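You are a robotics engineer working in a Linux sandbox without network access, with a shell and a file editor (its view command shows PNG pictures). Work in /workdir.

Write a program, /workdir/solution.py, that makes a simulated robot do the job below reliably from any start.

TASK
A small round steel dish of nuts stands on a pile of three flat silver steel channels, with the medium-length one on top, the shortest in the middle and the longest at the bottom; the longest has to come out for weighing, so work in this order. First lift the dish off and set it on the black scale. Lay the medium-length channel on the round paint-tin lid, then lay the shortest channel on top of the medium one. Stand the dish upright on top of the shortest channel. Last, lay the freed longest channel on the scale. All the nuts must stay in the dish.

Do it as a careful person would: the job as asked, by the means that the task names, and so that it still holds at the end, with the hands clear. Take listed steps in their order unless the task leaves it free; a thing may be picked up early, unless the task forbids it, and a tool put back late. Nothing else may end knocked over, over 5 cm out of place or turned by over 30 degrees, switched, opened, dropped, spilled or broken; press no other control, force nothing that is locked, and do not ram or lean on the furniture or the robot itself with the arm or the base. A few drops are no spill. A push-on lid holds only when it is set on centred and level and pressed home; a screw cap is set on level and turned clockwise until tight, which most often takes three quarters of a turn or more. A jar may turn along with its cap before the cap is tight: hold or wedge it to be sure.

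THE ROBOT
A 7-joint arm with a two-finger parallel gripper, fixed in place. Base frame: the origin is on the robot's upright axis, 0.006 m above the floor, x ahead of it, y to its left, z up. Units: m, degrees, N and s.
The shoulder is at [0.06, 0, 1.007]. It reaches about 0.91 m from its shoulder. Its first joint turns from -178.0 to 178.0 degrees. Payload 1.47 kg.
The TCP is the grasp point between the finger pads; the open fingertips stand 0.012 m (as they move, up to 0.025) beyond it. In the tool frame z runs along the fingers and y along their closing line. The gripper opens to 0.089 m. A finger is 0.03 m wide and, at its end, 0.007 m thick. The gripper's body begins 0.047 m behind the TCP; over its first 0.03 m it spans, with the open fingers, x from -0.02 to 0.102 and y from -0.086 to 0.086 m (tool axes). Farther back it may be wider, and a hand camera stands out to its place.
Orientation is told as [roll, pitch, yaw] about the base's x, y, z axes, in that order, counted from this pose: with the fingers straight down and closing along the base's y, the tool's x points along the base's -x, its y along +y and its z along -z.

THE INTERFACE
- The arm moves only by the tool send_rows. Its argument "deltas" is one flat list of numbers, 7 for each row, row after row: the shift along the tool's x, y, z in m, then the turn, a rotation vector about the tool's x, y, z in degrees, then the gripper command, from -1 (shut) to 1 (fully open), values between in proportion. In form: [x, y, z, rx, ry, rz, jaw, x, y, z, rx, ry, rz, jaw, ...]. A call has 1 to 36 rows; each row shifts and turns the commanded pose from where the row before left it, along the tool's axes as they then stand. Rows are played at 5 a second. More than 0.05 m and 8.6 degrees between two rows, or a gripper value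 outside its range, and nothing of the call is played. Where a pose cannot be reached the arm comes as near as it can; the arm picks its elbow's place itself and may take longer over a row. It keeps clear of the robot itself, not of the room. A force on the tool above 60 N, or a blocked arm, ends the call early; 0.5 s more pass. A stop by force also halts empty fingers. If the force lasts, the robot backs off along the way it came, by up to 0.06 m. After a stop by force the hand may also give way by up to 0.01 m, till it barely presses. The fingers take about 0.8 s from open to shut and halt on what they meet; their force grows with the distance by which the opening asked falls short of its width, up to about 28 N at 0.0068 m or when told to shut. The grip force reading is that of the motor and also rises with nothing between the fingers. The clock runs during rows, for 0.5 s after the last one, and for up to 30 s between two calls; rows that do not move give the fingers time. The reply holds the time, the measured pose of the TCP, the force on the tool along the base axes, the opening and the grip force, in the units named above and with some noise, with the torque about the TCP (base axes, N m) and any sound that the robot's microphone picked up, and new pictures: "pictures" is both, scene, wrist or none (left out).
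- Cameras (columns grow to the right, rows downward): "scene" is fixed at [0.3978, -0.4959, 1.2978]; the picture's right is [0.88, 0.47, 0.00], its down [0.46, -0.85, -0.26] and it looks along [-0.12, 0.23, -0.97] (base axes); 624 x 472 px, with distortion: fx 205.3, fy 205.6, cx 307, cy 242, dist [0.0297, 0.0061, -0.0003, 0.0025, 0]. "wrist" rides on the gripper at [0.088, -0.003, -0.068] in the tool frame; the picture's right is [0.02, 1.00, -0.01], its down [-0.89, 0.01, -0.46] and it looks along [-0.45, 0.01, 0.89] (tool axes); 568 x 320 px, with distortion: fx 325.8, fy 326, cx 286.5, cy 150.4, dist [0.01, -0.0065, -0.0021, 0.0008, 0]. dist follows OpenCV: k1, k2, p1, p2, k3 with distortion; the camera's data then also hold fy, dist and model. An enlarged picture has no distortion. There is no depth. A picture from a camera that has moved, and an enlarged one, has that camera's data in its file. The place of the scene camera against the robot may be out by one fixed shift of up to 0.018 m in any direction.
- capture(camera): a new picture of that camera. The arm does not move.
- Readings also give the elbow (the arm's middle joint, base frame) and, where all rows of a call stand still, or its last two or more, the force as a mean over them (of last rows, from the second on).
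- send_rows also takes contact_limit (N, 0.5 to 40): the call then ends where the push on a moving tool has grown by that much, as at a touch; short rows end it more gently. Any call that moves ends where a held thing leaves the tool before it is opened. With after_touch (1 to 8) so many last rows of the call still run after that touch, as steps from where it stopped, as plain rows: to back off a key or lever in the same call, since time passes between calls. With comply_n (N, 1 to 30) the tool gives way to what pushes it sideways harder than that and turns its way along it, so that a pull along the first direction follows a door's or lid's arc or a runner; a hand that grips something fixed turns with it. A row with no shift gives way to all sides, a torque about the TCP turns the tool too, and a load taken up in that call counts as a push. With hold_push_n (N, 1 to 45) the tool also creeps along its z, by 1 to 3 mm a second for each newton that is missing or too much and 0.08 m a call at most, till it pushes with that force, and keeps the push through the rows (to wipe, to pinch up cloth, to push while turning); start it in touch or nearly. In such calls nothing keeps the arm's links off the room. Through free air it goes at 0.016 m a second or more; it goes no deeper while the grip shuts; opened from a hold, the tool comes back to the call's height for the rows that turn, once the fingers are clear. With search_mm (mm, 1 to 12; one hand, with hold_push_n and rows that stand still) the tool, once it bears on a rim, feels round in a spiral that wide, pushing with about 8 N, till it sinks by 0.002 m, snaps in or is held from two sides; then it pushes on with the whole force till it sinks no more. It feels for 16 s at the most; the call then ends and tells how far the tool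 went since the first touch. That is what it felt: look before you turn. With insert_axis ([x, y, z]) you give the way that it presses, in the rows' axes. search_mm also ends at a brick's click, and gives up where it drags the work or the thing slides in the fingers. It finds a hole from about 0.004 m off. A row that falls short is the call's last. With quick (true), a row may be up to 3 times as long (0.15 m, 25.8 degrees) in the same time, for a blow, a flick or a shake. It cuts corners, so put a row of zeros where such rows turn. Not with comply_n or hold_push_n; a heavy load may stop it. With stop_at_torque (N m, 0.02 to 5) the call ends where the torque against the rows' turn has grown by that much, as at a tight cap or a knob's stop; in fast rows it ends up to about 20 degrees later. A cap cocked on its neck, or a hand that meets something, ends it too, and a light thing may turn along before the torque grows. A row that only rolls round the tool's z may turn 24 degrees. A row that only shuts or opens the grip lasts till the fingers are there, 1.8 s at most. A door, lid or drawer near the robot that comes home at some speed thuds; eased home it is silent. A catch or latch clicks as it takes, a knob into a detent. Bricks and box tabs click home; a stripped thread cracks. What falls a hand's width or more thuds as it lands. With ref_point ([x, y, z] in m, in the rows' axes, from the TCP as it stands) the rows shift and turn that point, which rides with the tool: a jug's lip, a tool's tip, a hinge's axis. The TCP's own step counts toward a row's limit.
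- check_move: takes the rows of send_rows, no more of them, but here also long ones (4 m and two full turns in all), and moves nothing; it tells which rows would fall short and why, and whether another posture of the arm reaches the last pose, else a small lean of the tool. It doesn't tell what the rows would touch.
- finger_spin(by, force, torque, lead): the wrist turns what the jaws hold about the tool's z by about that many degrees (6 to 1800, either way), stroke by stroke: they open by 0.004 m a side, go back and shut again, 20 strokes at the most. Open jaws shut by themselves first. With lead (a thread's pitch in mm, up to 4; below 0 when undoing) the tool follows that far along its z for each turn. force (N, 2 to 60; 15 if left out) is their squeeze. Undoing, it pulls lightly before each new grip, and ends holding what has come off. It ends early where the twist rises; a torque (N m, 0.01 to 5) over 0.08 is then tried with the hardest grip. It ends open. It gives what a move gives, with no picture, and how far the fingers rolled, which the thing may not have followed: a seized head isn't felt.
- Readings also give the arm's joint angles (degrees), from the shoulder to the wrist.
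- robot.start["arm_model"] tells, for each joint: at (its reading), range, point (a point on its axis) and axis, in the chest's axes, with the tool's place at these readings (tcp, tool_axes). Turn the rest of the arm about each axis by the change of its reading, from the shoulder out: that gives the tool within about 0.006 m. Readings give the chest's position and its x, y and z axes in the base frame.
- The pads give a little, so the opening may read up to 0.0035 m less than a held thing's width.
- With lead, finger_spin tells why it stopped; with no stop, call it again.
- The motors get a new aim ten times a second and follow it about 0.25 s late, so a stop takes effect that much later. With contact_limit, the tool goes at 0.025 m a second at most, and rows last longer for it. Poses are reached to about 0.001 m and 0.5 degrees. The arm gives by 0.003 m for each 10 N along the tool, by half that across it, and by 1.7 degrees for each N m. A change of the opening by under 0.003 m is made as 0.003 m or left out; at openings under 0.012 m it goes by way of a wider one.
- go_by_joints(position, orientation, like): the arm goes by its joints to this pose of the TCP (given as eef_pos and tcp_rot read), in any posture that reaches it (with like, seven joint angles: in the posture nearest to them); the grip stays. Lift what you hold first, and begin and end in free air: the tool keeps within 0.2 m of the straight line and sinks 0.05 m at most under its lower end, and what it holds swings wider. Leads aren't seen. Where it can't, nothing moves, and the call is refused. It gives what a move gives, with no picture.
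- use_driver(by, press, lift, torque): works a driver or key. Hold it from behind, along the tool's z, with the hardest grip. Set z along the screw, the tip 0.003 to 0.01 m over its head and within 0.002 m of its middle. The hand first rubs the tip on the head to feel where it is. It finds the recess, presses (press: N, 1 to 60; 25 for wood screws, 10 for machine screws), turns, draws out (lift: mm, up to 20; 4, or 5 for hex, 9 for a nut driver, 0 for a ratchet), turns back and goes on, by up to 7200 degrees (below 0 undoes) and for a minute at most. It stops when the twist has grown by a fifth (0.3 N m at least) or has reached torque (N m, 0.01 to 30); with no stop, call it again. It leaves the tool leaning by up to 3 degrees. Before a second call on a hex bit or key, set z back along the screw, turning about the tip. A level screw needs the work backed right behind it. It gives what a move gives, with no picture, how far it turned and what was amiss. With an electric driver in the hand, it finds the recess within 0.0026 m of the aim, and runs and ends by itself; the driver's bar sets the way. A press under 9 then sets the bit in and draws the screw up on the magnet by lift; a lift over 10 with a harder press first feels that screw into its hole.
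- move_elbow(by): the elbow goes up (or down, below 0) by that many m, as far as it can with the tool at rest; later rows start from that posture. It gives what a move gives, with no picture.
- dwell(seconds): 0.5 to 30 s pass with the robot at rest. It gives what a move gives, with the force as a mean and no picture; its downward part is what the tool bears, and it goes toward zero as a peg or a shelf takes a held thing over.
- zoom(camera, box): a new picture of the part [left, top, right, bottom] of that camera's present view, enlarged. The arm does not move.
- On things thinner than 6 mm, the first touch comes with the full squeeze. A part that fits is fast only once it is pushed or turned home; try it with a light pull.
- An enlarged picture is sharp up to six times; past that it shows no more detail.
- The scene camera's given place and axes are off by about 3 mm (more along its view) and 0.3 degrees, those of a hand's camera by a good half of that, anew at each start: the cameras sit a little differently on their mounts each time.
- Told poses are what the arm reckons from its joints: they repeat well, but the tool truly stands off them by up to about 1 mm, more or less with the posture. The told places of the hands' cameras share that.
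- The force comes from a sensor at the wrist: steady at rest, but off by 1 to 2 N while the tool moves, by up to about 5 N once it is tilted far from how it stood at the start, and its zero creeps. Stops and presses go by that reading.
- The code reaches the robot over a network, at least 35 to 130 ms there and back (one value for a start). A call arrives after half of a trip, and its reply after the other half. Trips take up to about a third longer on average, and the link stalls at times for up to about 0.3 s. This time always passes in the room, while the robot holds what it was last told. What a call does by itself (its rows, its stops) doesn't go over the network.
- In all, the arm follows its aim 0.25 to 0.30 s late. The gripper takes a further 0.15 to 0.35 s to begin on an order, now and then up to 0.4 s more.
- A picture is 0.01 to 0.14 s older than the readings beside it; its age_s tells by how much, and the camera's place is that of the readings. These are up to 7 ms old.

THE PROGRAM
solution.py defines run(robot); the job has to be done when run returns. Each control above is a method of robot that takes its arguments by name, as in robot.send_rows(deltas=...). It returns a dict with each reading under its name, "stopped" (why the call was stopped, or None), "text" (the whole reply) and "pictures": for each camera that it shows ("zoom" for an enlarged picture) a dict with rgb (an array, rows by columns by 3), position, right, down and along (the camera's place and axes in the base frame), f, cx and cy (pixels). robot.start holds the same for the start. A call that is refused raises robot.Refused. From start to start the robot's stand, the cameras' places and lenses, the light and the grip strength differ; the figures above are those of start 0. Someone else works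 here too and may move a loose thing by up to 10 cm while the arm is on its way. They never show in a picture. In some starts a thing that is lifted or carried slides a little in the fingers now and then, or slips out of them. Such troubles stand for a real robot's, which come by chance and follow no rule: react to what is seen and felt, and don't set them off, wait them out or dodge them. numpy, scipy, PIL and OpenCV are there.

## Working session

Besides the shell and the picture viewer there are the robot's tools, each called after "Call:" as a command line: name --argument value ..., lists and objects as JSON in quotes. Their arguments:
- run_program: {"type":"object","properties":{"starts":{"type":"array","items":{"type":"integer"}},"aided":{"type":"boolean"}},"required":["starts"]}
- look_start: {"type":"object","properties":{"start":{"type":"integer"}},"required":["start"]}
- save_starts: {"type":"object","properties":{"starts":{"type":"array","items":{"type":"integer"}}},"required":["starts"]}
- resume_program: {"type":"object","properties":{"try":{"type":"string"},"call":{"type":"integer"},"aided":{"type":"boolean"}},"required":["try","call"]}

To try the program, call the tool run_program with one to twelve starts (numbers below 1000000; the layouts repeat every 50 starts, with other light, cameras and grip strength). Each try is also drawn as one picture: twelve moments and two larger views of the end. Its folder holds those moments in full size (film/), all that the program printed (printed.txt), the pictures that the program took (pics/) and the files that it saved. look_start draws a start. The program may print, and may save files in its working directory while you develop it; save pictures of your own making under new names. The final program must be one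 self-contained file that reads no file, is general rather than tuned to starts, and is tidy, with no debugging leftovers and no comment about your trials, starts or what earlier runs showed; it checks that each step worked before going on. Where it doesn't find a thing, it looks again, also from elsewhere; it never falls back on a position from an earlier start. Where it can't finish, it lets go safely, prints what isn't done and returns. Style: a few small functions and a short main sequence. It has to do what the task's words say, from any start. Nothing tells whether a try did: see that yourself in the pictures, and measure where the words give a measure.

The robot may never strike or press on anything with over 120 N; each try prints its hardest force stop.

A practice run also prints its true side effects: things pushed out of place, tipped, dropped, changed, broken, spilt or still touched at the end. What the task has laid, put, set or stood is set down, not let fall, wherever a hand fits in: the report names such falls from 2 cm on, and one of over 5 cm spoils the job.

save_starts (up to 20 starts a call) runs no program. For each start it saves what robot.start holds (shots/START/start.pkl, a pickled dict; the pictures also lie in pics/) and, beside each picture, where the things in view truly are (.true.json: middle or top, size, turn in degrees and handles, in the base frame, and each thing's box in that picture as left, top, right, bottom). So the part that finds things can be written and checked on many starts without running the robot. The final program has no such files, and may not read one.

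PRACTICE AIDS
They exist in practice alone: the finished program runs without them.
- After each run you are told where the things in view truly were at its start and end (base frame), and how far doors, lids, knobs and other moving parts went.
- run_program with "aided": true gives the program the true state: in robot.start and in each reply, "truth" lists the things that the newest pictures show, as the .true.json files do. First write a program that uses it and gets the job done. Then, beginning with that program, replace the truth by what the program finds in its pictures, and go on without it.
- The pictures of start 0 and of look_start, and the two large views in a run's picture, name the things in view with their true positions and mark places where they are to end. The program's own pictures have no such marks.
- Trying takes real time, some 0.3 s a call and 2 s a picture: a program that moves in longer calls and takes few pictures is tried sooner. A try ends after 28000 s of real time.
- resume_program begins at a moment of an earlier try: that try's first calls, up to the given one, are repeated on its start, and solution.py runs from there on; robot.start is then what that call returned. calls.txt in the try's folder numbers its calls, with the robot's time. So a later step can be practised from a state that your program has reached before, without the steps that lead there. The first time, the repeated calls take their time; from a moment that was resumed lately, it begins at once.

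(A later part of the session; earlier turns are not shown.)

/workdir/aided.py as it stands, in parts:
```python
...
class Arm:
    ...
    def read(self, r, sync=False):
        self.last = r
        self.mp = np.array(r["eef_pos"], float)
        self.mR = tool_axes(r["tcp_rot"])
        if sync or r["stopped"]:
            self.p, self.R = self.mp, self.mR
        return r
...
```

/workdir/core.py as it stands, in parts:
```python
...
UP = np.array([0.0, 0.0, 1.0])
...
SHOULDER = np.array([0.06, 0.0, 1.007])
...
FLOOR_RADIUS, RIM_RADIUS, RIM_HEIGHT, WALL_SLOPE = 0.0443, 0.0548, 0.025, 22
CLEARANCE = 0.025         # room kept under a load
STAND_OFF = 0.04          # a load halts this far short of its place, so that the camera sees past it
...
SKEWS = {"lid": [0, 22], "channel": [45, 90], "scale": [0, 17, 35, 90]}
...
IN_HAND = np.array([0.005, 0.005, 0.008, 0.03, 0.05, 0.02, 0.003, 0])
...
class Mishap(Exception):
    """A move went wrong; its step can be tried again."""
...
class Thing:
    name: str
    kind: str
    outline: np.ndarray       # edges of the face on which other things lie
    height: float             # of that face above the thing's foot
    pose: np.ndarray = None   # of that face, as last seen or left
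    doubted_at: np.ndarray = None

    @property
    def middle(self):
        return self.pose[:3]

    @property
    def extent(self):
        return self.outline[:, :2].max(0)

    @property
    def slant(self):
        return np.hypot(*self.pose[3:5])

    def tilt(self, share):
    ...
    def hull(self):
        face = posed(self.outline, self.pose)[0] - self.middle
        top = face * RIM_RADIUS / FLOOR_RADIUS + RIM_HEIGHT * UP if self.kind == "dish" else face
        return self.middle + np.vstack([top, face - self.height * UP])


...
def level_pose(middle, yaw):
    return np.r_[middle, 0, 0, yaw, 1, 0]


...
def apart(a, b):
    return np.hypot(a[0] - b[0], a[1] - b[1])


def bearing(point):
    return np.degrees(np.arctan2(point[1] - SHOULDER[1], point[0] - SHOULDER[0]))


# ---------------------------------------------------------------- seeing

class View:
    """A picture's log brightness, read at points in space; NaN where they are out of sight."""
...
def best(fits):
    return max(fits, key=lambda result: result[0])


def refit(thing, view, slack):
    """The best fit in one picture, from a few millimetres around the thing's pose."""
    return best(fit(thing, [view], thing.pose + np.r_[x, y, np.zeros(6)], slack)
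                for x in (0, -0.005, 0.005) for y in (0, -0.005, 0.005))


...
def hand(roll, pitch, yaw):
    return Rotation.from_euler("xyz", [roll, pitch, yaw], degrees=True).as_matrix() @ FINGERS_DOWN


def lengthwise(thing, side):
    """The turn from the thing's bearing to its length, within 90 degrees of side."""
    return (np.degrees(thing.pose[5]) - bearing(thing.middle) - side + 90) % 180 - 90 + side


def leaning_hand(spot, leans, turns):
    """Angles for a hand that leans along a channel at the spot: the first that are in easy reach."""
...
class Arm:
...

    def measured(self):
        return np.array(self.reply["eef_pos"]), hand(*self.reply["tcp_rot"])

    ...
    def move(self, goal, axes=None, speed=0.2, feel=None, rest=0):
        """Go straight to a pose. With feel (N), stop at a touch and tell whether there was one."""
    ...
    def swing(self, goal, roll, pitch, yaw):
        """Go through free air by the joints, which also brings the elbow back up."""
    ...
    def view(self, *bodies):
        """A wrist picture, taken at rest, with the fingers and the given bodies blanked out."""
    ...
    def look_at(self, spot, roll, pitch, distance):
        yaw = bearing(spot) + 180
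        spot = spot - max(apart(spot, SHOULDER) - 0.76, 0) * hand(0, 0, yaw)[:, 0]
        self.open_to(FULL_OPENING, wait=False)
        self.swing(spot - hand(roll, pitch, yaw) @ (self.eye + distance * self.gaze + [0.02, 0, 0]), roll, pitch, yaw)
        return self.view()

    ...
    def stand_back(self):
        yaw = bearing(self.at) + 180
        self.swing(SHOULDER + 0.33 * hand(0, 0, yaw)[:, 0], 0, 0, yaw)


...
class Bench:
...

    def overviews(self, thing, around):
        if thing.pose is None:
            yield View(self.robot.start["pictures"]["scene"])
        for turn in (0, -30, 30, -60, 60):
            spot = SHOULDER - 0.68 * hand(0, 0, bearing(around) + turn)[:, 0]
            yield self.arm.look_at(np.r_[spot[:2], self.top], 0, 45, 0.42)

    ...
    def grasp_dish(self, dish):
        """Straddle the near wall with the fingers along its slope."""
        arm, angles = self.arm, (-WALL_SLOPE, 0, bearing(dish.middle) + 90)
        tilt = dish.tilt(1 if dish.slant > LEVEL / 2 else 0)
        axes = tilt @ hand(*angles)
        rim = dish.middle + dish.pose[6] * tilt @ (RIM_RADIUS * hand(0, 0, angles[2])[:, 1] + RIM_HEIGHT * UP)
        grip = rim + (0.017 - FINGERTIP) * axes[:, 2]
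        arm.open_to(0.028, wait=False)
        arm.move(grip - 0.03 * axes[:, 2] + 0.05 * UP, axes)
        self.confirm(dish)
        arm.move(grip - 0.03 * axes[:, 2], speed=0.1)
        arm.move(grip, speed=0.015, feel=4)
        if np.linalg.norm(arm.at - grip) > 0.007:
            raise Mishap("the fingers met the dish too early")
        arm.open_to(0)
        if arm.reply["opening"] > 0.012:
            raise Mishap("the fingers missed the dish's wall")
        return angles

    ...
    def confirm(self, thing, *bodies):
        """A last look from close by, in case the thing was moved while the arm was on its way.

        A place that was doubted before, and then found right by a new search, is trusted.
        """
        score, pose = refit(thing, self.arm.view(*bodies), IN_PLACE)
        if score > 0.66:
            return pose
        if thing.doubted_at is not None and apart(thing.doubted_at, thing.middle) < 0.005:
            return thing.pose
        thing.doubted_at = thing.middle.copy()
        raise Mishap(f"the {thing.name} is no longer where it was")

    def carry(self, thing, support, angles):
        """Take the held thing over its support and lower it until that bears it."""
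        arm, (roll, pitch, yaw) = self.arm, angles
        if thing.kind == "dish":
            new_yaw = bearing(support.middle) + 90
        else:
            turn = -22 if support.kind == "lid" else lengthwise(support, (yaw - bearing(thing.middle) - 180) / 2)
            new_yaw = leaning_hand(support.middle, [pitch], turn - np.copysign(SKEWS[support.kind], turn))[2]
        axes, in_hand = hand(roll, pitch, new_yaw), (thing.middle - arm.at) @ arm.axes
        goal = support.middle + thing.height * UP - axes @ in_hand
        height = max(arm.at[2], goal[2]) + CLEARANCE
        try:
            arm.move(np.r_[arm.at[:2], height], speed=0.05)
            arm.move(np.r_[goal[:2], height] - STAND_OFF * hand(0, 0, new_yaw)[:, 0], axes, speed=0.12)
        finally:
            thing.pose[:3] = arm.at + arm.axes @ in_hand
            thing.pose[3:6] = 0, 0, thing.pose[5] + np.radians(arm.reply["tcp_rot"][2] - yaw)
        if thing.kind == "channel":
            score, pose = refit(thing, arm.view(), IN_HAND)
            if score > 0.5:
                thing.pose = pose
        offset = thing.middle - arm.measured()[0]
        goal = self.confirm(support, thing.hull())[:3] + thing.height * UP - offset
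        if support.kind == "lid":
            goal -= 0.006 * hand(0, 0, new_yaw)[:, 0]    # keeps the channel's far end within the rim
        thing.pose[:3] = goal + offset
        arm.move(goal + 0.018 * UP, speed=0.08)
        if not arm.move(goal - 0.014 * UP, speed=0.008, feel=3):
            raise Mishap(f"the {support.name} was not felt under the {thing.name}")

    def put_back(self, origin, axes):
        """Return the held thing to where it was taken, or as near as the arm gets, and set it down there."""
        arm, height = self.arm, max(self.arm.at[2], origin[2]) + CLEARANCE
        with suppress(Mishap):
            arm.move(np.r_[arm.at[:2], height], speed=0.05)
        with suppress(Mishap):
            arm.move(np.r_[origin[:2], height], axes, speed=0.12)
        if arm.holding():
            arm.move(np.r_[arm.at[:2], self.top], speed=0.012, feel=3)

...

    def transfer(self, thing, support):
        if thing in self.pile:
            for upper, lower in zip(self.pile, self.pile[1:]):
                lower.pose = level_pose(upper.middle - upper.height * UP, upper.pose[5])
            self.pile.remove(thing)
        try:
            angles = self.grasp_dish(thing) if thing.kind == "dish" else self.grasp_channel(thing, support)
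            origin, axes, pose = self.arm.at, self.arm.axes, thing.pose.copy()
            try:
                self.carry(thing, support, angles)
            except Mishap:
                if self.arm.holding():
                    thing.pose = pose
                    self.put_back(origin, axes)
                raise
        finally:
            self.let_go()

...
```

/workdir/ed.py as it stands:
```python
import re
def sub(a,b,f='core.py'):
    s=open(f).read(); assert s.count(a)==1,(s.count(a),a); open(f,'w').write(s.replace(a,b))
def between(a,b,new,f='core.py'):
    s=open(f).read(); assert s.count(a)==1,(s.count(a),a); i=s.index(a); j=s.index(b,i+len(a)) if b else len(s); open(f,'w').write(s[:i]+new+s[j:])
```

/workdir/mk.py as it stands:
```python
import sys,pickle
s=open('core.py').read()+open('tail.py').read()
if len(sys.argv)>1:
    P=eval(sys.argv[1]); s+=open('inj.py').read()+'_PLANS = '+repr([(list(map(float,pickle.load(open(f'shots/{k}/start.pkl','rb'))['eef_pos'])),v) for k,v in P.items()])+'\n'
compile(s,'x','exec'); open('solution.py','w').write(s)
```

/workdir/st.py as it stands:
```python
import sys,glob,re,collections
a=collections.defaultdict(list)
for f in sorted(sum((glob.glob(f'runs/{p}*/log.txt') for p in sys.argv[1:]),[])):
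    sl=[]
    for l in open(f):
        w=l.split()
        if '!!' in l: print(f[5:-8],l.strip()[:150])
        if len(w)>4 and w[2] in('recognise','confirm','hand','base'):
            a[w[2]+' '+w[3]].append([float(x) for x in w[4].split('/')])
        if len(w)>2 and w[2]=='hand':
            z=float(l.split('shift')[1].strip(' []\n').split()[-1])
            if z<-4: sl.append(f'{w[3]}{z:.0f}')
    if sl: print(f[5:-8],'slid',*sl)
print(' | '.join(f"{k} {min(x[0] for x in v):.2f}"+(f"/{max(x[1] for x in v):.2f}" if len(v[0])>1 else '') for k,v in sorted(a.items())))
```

View /workdir/m.png

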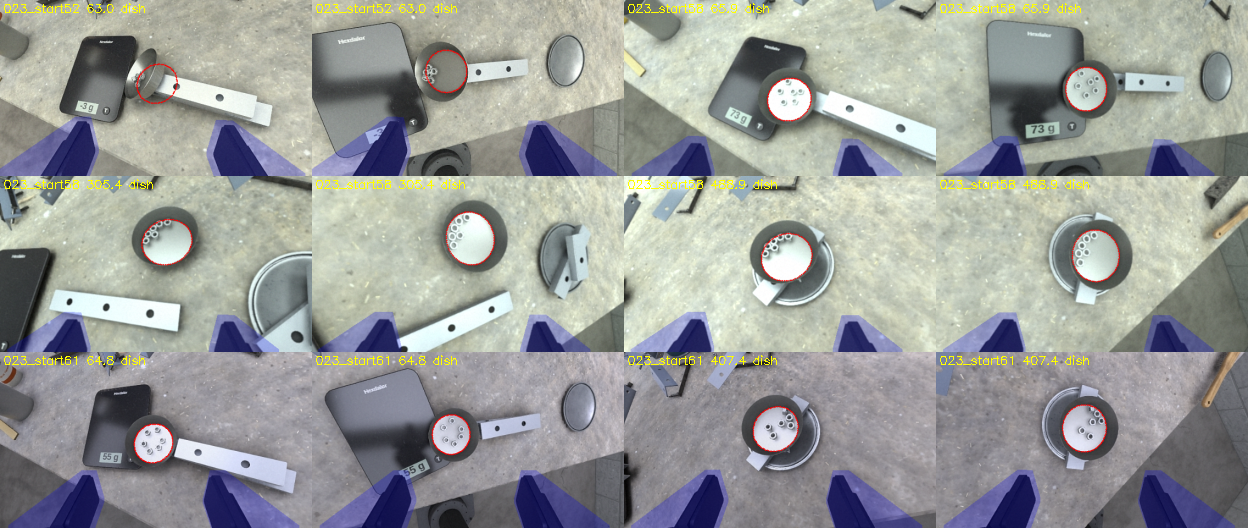

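```bash
cd /workdir && python3 - <<'E'
from ed import *
sub("""        A place that was doubted before, and then found right by a new search, is trusted.
""","""        Less is asked of a place that was doubted before and then found right by a new search.
""")
sub("""        if score > 0.66:
            return pose
        if thing.doubted_at is not None and apart(thing.doubted_at, thing.middle) < 0.005:
            return thing.pose
""","""        found_again = thing.doubted_at is not None and apart(thing.doubted_at, thing.middle) < 0.005
        if score > (0.45 if found_again else 0.66):
            return pose
""")
between("    def carry(self, thing, support, angles):","    def put_back(",'''    def carry(self, thing, support, angles):
        """Take the held thing to just short of its support."""
        arm, (roll, pitch, yaw) = self.arm, angles
        if thing.kind == "dish":
            new_yaw = bearing(support.middle) + 90
        else:
            turn = -22 if support.kind == "lid" else lengthwise(support, (yaw - bearing(thing.middle) - 180) / 2)
            new_yaw = leaning_hand(support.middle, [pitch], turn - np.copysign(SKEWS[support.kind], turn))[2]
        axes, in_hand = hand(roll, pitch, new_yaw), (thing.middle - arm.at) @ arm.axes
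        goal = support.middle + thing.height * UP - axes @ in_hand
        height = max(arm.at[2], goal[2]) + CLEARANCE
        try:
            arm.move(np.r_[arm.at[:2], height], speed=0.05)
            arm.move(np.r_[goal[:2], height] + STAND_OFF * heading(new_yaw), axes, speed=0.12)
        finally:
            thing.pose[:3] = arm.at + arm.axes @ in_hand
            thing.pose[3:6] = 0, 0, thing.pose[5] + np.radians(arm.yaw - yaw)

    def set_down(self, thing, support):
        """Look how the held thing sits and where its support is, then lower it until that bears it."""
        arm = self.arm
        if thing.kind == "channel":
            thing.pose = best([(0.5, thing.pose), refit(thing, arm.view(), IN_HAND)])[1]
        offset = thing.middle - arm.measured()[0]
        goal = self.confirm(support, thing.hull())[:3] + thing.height * UP - offset
        if support.kind == "lid":
            goal += 0.006 * heading(arm.yaw)    # keeps the channel's far end within the rim
        thing.pose[:3] = goal + offset
        arm.move(goal + 0.018 * UP, speed=0.08)
        if not arm.move(goal - 0.014 * UP, speed=0.008, feel=3):
            raise Mishap(f"the {support.name} was not felt under the {thing.name}")

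''')
sub("""                self.carry(thing, support, angles)
""","""                self.carry(thing, support, angles)
                self.set_down(thing, support)
""")
sub("""    def measured(self):""","""    @property
    def yaw(self):
        return self.reply["tcp_rot"][2]

    def measured(self):""")
sub("""

# ---------------------------------------------------------------- seeing""","""

def heading(degrees):
    return np.array([np.cos(np.radians(degrees)), np.sin(np.radians(degrees)), 0])


# ---------------------------------------------------------------- seeing""")
sub("spot = spot - max(apart(spot, SHOULDER) - 0.76, 0) * hand(0, 0, yaw)[:, 0]","spot = spot + max(apart(spot, SHOULDER) - 0.76, 0) * heading(yaw)")
sub("""        yaw = bearing(self.at) + 180
        self.swing(SHOULDER + 0.33 * hand(0, 0, yaw)[:, 0], 0, 0, yaw)""","""        self.swing(SHOULDER + 0.33 * heading(bearing(self.at)), 0, 0, bearing(self.at) + 180)""")
sub("spot = SHOULDER - 0.68 * hand(0, 0, bearing(around) + turn)[:, 0]","spot = SHOULDER + 0.68 * heading(bearing(around) + turn)")
sub("(RIM_RADIUS * hand(0, 0, angles[2])[:, 1] + RIM_HEIGHT * UP)","(RIM_HEIGHT * UP - RIM_RADIUS * heading(bearing(dish.middle)))")
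sub("""    def transfer(self, thing, support):
        if thing in self.pile:
            for upper, lower in zip(self.pile, self.pile[1:]):
                lower.pose = level_pose(upper.middle - upper.height * UP, upper.pose[5])
            self.pile.remove(thing)
""","""    def take_off_pile(self, thing):
        \"\"\"Note that the rest of the pile is to be looked for under this thing.\"\"\"
        for upper, lower in zip(self.pile, self.pile[1:]):
            lower.pose = level_pose(upper.middle - upper.height * UP, upper.pose[5])
        self.pile.remove(thing)

    def transfer(self, thing, support):
        if thing in self.pile:
            self.take_off_pile(thing)
""")
sub("""    def overviews(self, thing, around):
""","""    def overviews(self, thing, around):
        \"\"\"Wide pictures: the scene camera's for a thing not seen yet, then the wrist's along the bench.\"\"\"
""")
E
python3 - <<'E'
import numpy as np, core
for y in (10,-77,133):
    assert np.allclose(core.hand(0,0,y)[:,0], -core.heading(y)); assert np.allclose(core.hand(0,0,y+90)[:,1], -core.heading(y))
E
grep -n "hand(0, 0" core.py; awk 'length>120' core.py; sed -n '/^# -* the work/,$p' core.py; python3 mk.py
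```

```text
# ---------------------------------------------------------------- the work

class Bench:
    """Finds the things and moves them onto one another."""

    def __init__(self, robot, scale, pile):
        self.robot, self.arm, self.top = robot, Arm(robot), BENCH_GUESS
        self.scale, self.pile, self.channels = scale, pile, pile[1:]
        self.just_checked = None    # a stack that was seen to stand, with nothing touched since
        self.upset = False          # whether something may have fallen

    def overviews(self, thing, around):
        """Wide pictures: the scene camera's for a thing not seen yet, then the wrist's along the bench."""
        if thing.pose is None:
            yield View(self.robot.start["pictures"]["scene"])
        for turn in (0, -30, 30, -60, 60):
            spot = SHOULDER + 0.68 * heading(bearing(around) + turn)
            yield self.arm.look_at(np.r_[spot[:2], self.top], 0, 45, 0.42)

    def places(self, thing):
        """Where to look closely for a thing: where it was last, then where wider pictures seem to show it."""
        if thing.pose is not None:
            yield thing.middle
        level = self.top + thing.height + (0.048 if thing.kind == "dish" and thing.pose is None else 0)
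        around = np.r_[self.arm.at[:2], level]
        for view in self.overviews(thing, around):
            for pose in rough_poses(thing, [view], around, 0.75, cell=0.003, count=2):
                if 0.42 < apart(pose, SHOULDER) < 0.9 and fit(thing, [view], pose, AT_HEIGHT)[0] > GOOD_FIT:
                    yield pose[:3]

    def recognise(self, thing, views, spot):
        """The thing's best match near the spot that is not a part of another channel, or None."""
        as_left = np.r_[np.zeros(7), 0 if thing.pose is None else thing.pose[7]]
        found = [(score + EXPECTED, pose) for score, pose in matches(thing, views, spot, 0.02, [as_left])]
        postures = [0, *FALLEN] if self.upset and thing in self.channels else [0]
        for level in self.top + np.linspace(0.004, 0.052, 7):
            found += matches(thing, views, np.r_[spot[:2], level], 0.14, postures)
        if thing in self.channels:
            longer = [bar for bar in self.channels if bar.pose is not None and bar.extent[0] > thing.extent[0]]
            found = [(score, pose) for score, pose in found
                     if pose[2] > self.top + 0.009 and not any(bar.covers(pose) for bar in longer)]
        return best([(GOOD_FIT, None), *found])[1]

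    def find(self, thing):
        """Measure the thing's pose. Gives the pictures that show it."""
        for spot in self.places(thing):
            views = self.arm.survey(spot)
            pose = self.recognise(thing, views, spot)
            if pose is not None and apart(pose, spot) > 0.04:
                views = self.arm.survey(pose[:3])
                pose = self.recognise(thing, views, pose[:3])
            if pose is not None:
                thing.pose = pose
                if thing is self.scale:
                    self.top = pose[2] - thing.height
                return views
        raise GiveUp(f"the {thing.name} is not to be seen")

    def stands(self, stack):
        """Look whether the stack's last thing lies level over its first, and as high as it should."""
        (base, *upper), last = stack, stack[-1]
        views = self.find(last)
        if not upper:
            return True
        views = [view.blank_out([thing.hull() for thing in upper]) for view in views]
        beneath = rough_poses(base, views, np.r_[last.middle[:2], base.middle[2]], 0.025)
        gap = last.middle[2] - base.middle[2] - sum(thing.height for thing in upper)
        over_base = any(fit(base, views, pose, AT_HEIGHT)[0] > 0.52 for pose in beneath)
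        return over_base and last.slant < LEVEL and abs(gap) < 0.01

    def grasp_dish(self, dish):
        """Straddle the near wall with the fingers along its slope."""
        arm, angles = self.arm, (-WALL_SLOPE, 0, bearing(dish.middle) + 90)
        tilt = dish.tilt(1 if dish.slant > LEVEL / 2 else 0)
        axes = tilt @ hand(*angles)
        rim = dish.middle + dish.pose[6] * tilt @ (RIM_HEIGHT * UP - RIM_RADIUS * heading(bearing(dish.middle)))
        grip = rim + (0.017 - FINGERTIP) * axes[:, 2]
        arm.open_to(0.028, wait=False)
        arm.move(grip - 0.03 * axes[:, 2] + 0.05 * UP, axes)
        self.confirm(dish)
        arm.move(grip - 0.03 * axes[:, 2], speed=0.1)
        arm.move(grip, speed=0.015, feel=4)
        if np.linalg.norm(arm.at - grip) > 0.007:
            raise Mishap("the fingers met the dish too early")
        arm.open_to(0)
        if arm.reply["opening"] > 0.012:
            raise Mishap("the fingers missed the dish's wall")
        return angles

    def grasp_channel(self, bar, support):
        """Feel for the channel's top, then take its sides just short of whatever lies under it."""
        arm, lean = self.arm, leaning_hand(support.middle, [20, 30, 40], [22])[1]
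        angles = leaning_hand(bar.middle, [lean], [lengthwise(bar, -35), lengthwise(bar, 0)])
        tilt = bar.tilt(0.65 if bar.slant > LEVEL else 0)
        up, axes = tilt @ UP, tilt @ hand(*angles)
        on_top = bar.middle - axes @ [-0.007, 0, FINGERTIP] + 0.003 * up
        arm.open_to(0.027 if bar.pose[7] else 0.016, wait=False)
        arm.move(on_top + 0.07 * UP, axes)
        on_top += (self.confirm(bar)[:3] - bar.middle) / 2
        arm.move(on_top + 0.012 * up, speed=0.1)
        if not arm.move(on_top - 0.01 * up, speed=0.008, feel=3):
            raise Mishap(f"the {bar.name} was not felt where it was seen")
        felt = arm.at
        arm.move(felt + 0.003 * up)
        arm.open_to(0.058)
        arm.move(felt - (bar.height * bar.pose[6] - 0.0015) * up, speed=0.015, feel=4)
        if (felt - arm.at) @ up < 0.009:
            raise Mishap(f"the fingers found no room beside the {bar.name}")
        arm.open_to(0)
        if abs(arm.reply["opening"] - CHANNEL_WIDTH) > 0.006:
            raise Mishap(f"the fingers missed the {bar.name}'s sides")
        bar.pose[:3] -= axes[:, 1] * ((bar.middle - arm.at) @ axes[:, 1])
        return angles

    def confirm(self, thing, *bodies):
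        """A last look from close by, in case the thing was moved while the arm was on its way.

        Less is asked of a place that was doubted before and then found right by a new search.
        """
        score, pose = refit(thing, self.arm.view(*bodies), IN_PLACE)
        found_again = thing.doubted_at is not None and apart(thing.doubted_at, thing.middle) < 0.005
        if score > (0.45 if found_again else 0.66):
            return pose
        thing.doubted_at = thing.middle.copy()
        raise Mishap(f"the {thing.name} is no longer where it was")

    def carry(self, thing, support, angles):
        """Take the held thing to just short of its support."""
        arm, (roll, pitch, yaw) = self.arm, angles
        if thing.kind == "dish":
            new_yaw = bearing(support.middle) + 90
        else:
            turn = -22 if support.kind == "lid" else lengthwise(support, (yaw - bearing(thing.middle) - 180) / 2)
            new_yaw = leaning_hand(support.middle, [pitch], turn - np.copysign(SKEWS[support.kind], turn))[2]
        axes, in_hand = hand(roll, pitch, new_yaw), (thing.middle - arm.at) @ arm.axes
        goal = support.middle + thing.height * UP - axes @ in_hand
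        height = max(arm.at[2], goal[2]) + CLEARANCE
        try:
            arm.move(np.r_[arm.at[:2], height], speed=0.05)
            arm.move(np.r_[goal[:2], height] + STAND_OFF * heading(new_yaw), axes, speed=0.12)
        finally:
            thing.pose[:3] = arm.at + arm.axes @ in_hand
            thing.pose[3:6] = 0, 0, thing.pose[5] + np.radians(arm.yaw - yaw)

    def set_down(self, thing, support):
        """Look how the held thing sits and where its support is, then lower it until that bears it."""
        arm = self.arm
        if thing.kind == "channel":
            thing.pose = best([(0.5, thing.pose), refit(thing, arm.view(), IN_HAND)])[1]
        offset = thing.middle - arm.measured()[0]
        goal = self.confirm(support, thing.hull())[:3] + thing.height * UP - offset
        if support.kind == "lid":
            goal += 0.006 * heading(arm.yaw)    # keeps the channel's far end within the rim
        thing.pose[:3] = goal + offset
        arm.move(goal + 0.018 * UP, speed=0.08)
        if not arm.move(goal - 0.014 * UP, speed=0.008, feel=3):
            raise Mishap(f"the {support.name} was not felt under the {thing.name}")

    def put_back(self, origin, axes):
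        """Return the held thing to where it was taken, or as near as the arm gets, and set it down there."""
        arm, height = self.arm, max(self.arm.at[2], origin[2]) + CLEARANCE
        with suppress(Mishap):
            arm.move(np.r_[arm.at[:2], height], speed=0.05)
        with suppress(Mishap):
            arm.move(np.r_[origin[:2], height], axes, speed=0.12)
        if arm.holding():
            arm.move(np.r_[arm.at[:2], self.top], speed=0.012, feel=3)

    def let_go(self):
        """Open the fingers a little, draw them out along their length and rise into free air."""
        arm = self.arm
        with suppress(Mishap):
            if arm.jaw == -1:
                arm.open_to(min(arm.reply["opening"] + 0.021, FULL_OPENING))
            arm.move(arm.at - 0.025 * arm.axes[:, 2], speed=0.05)
        arm.move(np.r_[(0.95 * arm.at + 0.05 * SHOULDER)[:2], self.top + 0.17])

    def take_off_pile(self, thing):
        """Note that the rest of the pile is to be looked for under this thing."""
        for upper, lower in zip(self.pile, self.pile[1:]):
            lower.pose = level_pose(upper.middle - upper.height * UP, upper.pose[5])
        self.pile.remove(thing)

    def transfer(self, thing, support):
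        if thing in self.pile:
            self.take_off_pile(thing)
        try:
            angles = self.grasp_dish(thing) if thing.kind == "dish" else self.grasp_channel(thing, support)
            origin, axes, pose = self.arm.at, self.arm.axes, thing.pose.copy()
            try:
                self.carry(thing, support, angles)
                self.set_down(thing, support)
            except Mishap:
                if self.arm.holding():
                    thing.pose = pose
                    self.put_back(origin, axes)
                raise
        finally:
            self.let_go()

    def build(self, stack):
        """Put the stack's last thing on the others, until a look shows that it lies well."""
        *under, thing = stack
        for _ in range(ATTEMPTS):
            try:
                if thing.kind == "dish" and len(under) > 1 and apart(thing.middle, under[-1].middle) < 0.08:
                    self.build([self.scale, thing])    # it hides the channel that it is meant for
                if under != self.just_checked and not self.stands(under):
                    self.build(under)
                self.find(thing)
                self.just_checked = None
                self.transfer(thing, under[-1])
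                if self.stands(stack):
                    self.just_checked = stack
                    return
                print(f"The {thing.name} does not lie well yet.")
            except Mishap as mishap:
                print(f"Moving the {thing.name}: {mishap}")
            self.upset = True
        raise GiveUp(f"the {thing.name} does not lie well after {ATTEMPTS} attempts")


def run(robot):
    scale, lid, dish, shortest, medium, longest = catalogue()
    bench = Bench(robot, scale, pile=[dish, medium, shortest, longest])
    tower = [lid, medium, shortest, dish]
    steps = [[scale, dish], tower[:2], tower[:3], tower, [scale, longest]]
    try:
        while steps:
            bench.build(steps[0])
            steps.pop(0)
        if not bench.stands(tower):
            steps.append(tower)
    except (GiveUp, Mishap) as reason:
        print(f"Stopped: {reason}.")
    for *_, support, thing in steps:
        print(f"Not done: the {thing.name} on the {support.name}.")
    with suppress(Mishap):
        bench.arm.stand_back()
```

Call:
run_program --starts '[160]'

```text
start 160: the program ran to its end; ended at 289 s after 134 calls; force stops 0; side effects: none; picture: runs/024_start160/film.png
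truly, at the start (base frame, m): nut dish middle [0.413, -0.526, 0.814], turned -141.0 degrees; parts scale pan top [0.628, -0.374, 0.769], turned -130.0 degrees; punched channel middle [0.414, -0.526, 0.791], turned -141.0 degrees; paint tin lid middle [0.261, -0.714, 0.757], turned -143.0 degrees; punched channel middle [0.414, -0.526, 0.775], turned -141.0 degrees; punched channel middle [0.414, -0.526, 0.759], turned -141.0 degrees; parts scale tare button middle [0.513, -0.349, 0.77], slid to -0.0 (shut 0.0, open 0.002); parts scale middle [0.614, -0.363, 0.76], turned -130.0 degrees
truly, at the end (base frame, m): nut dish middle [0.256, -0.705, 0.807], turned -163.0 degrees; parts scale pan top [0.628, -0.374, 0.769], turned -130.0 degrees; punched channel middle [0.261, -0.708, 0.768], turned -96.0 degrees; paint tin lid middle [0.261, -0.714, 0.757], turned -143.0 degrees; punched channel middle [0.626, -0.375, 0.777], turned -113.0 degrees; parts scale tare button middle [0.513, -0.349, 0.77], slid to -0.0 (shut 0.0, open 0.002); nut middle [0.255, -0.684, 0.799], turned 159.0 degrees; nut middle [0.237, -0.696, 0.8], turned -177.0 degrees; nut middle [0.275, -0.695, 0.799], turned 136.0 degrees
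truly, parts that move: parts scale tare button slides from 0 (shut) to 2 (open) mm: -0 at the start, -0 to -0 on the way, -0 at the end
```

```bash
cd /workdir && python3 st.py 024 && grep stands runs/024_start160/log.txt && cp core.py core_v5.py && cp core.py solution.py && python3 - <<'E'
import ast,re
s=open('solution.py').read(); t=ast.parse(s)
names=[n.name for n in ast.walk(t) if isinstance(n,(ast.FunctionDef,ast.ClassDef))]+[x.id for n in t.body if isinstance(n,ast.Assign) for x in ast.walk(n.targets[0]) if isinstance(x,ast.Name)]
print('unused:',[n for n in names if len(re.findall(r'\b'+n+r'\b',s))<2])
print('file/truth use:',re.findall(r'\bopen\(|pickle|truth|\.json',s), len(s.splitlines()),'lines')
E
sed -n 1,55p solution.py
```

```text
024_start160 slid L-6
base lid 0.90 | base scale 0.99 | confirm L 1.00 | confirm M 0.88 | confirm S 0.84 | confirm dish 1.00 | confirm lid 1.00 | confirm scale 0.99 | hand L 1.00 | hand M 0.99 | hand S 0.67 | recognise L 1.00/0.59 | recognise M 0.91/0.74 | recognise S 0.85/0.70 | recognise dish 1.00/0.82 | recognise lid 0.96/0.63 | recognise scale 0.98/0.73
  58.3 #25 stands ['scale', 'dish'] gap -1.3
 116.6 #54 stands ['lid', 'M'] gap 0.4
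 165.9 #79 stands ['lid', 'M', 'S'] gap 2.3
 213.8 #100 stands ['lid', 'M', 'S', 'dish'] gap -1.1
 275.8 #129 stands ['scale', 'L'] gap 0.4
 285.8 #133 stands ['lid', 'M', 'S', 'dish'] gap -1.2
unused: []
file/truth use: [] 612 lines
"""Restack a dish of nuts and two channels on a tin lid, then weigh the longest channel.

Things are found by fitting their outlines to the edges in pictures: roughly with the
scene camera, exactly with pairs of wrist pictures. The last millimetres of height are felt.
"""
from contextlib import suppress
from dataclasses import dataclass

import cv2
import numpy as np
from scipy import fft, ndimage
from scipy.optimize import least_squares
from scipy.spatial.transform import Rotation

UP = np.array([0.0, 0.0, 1.0])
FINGERS_DOWN = np.diag([-1.0, 1.0, -1.0])
SHOULDER = np.array([0.06, 0.0, 1.007])
EASY_REACH = 0.625        # from shoulder to wrist, a little short of a stretched arm
FULL_OPENING = 0.089
FINGERTIP = 0.0245        # how far nearly shut fingertips stand beyond the TCP
BENCH_GUESS = 0.76        # only seeds the first search; the height is then measured
CHANNEL_WIDTH = 0.037
FLOOR_RADIUS, RIM_RADIUS, RIM_HEIGHT, WALL_SLOPE = 0.0443, 0.0548, 0.025, 22
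CLEARANCE = 0.025         # room kept under a load
STAND_OFF = 0.04          # a load halts this far short of its place, so that the camera sees past it
LEVEL = 0.18              # tilt, in radians, up to which a thing counts as level
GOOD_FIT = 0.62           # share of an outline that has to lie on edges
EXPECTED = 0.1            # added to that share where a thing lies as it was left
ATTEMPTS = 5

# Degrees by which a channel may be turned against its support, the best first. One channel is
# laid across another, since in line a few millimetres would take a leg off the edge.
SKEWS = {"lid": [0, 22], "channel": [45, 90], "scale": [0, 17, 35, 90]}

# A pose is [x, y, z, roll, pitch, yaw, size, hollow], where hollow is the depth of an upturned
# channel's web. These tell how far a fit may stray in each.
FREE = np.array([0.05, 0.05, 0.015, 0.05, 0.05, 0.5, 0.03, 0])
AT_HEIGHT = np.array([0.05, 0.05, 0.0005, 0.02, 0.02, 0.5, 0.03, 0])
IN_PLACE = np.array([0.01, 0.01, 0.001, 0.005, 0.005, 0.05, 0.003, 0])
IN_HAND = np.array([0.005, 0.005, 0.008, 0.03, 0.05, 0.02, 0.003, 0])

# How else a channel lies after a fall: with either leg up on something, or upturned.
FALLEN = np.array([[0, 0, 0, 0.49, 0, 0, 0, 0], [0, 0, 0, -0.49, 0, 0, 0, 0], [0, 0, 0.0135, 0, 0, 0, 0, 0.0135]])


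class Mishap(Exception):
    """A move went wrong; its step can be tried again."""


class GiveUp(Exception):
    """The job cannot be finished."""


# ---------------------------------------------------------------- the things
```

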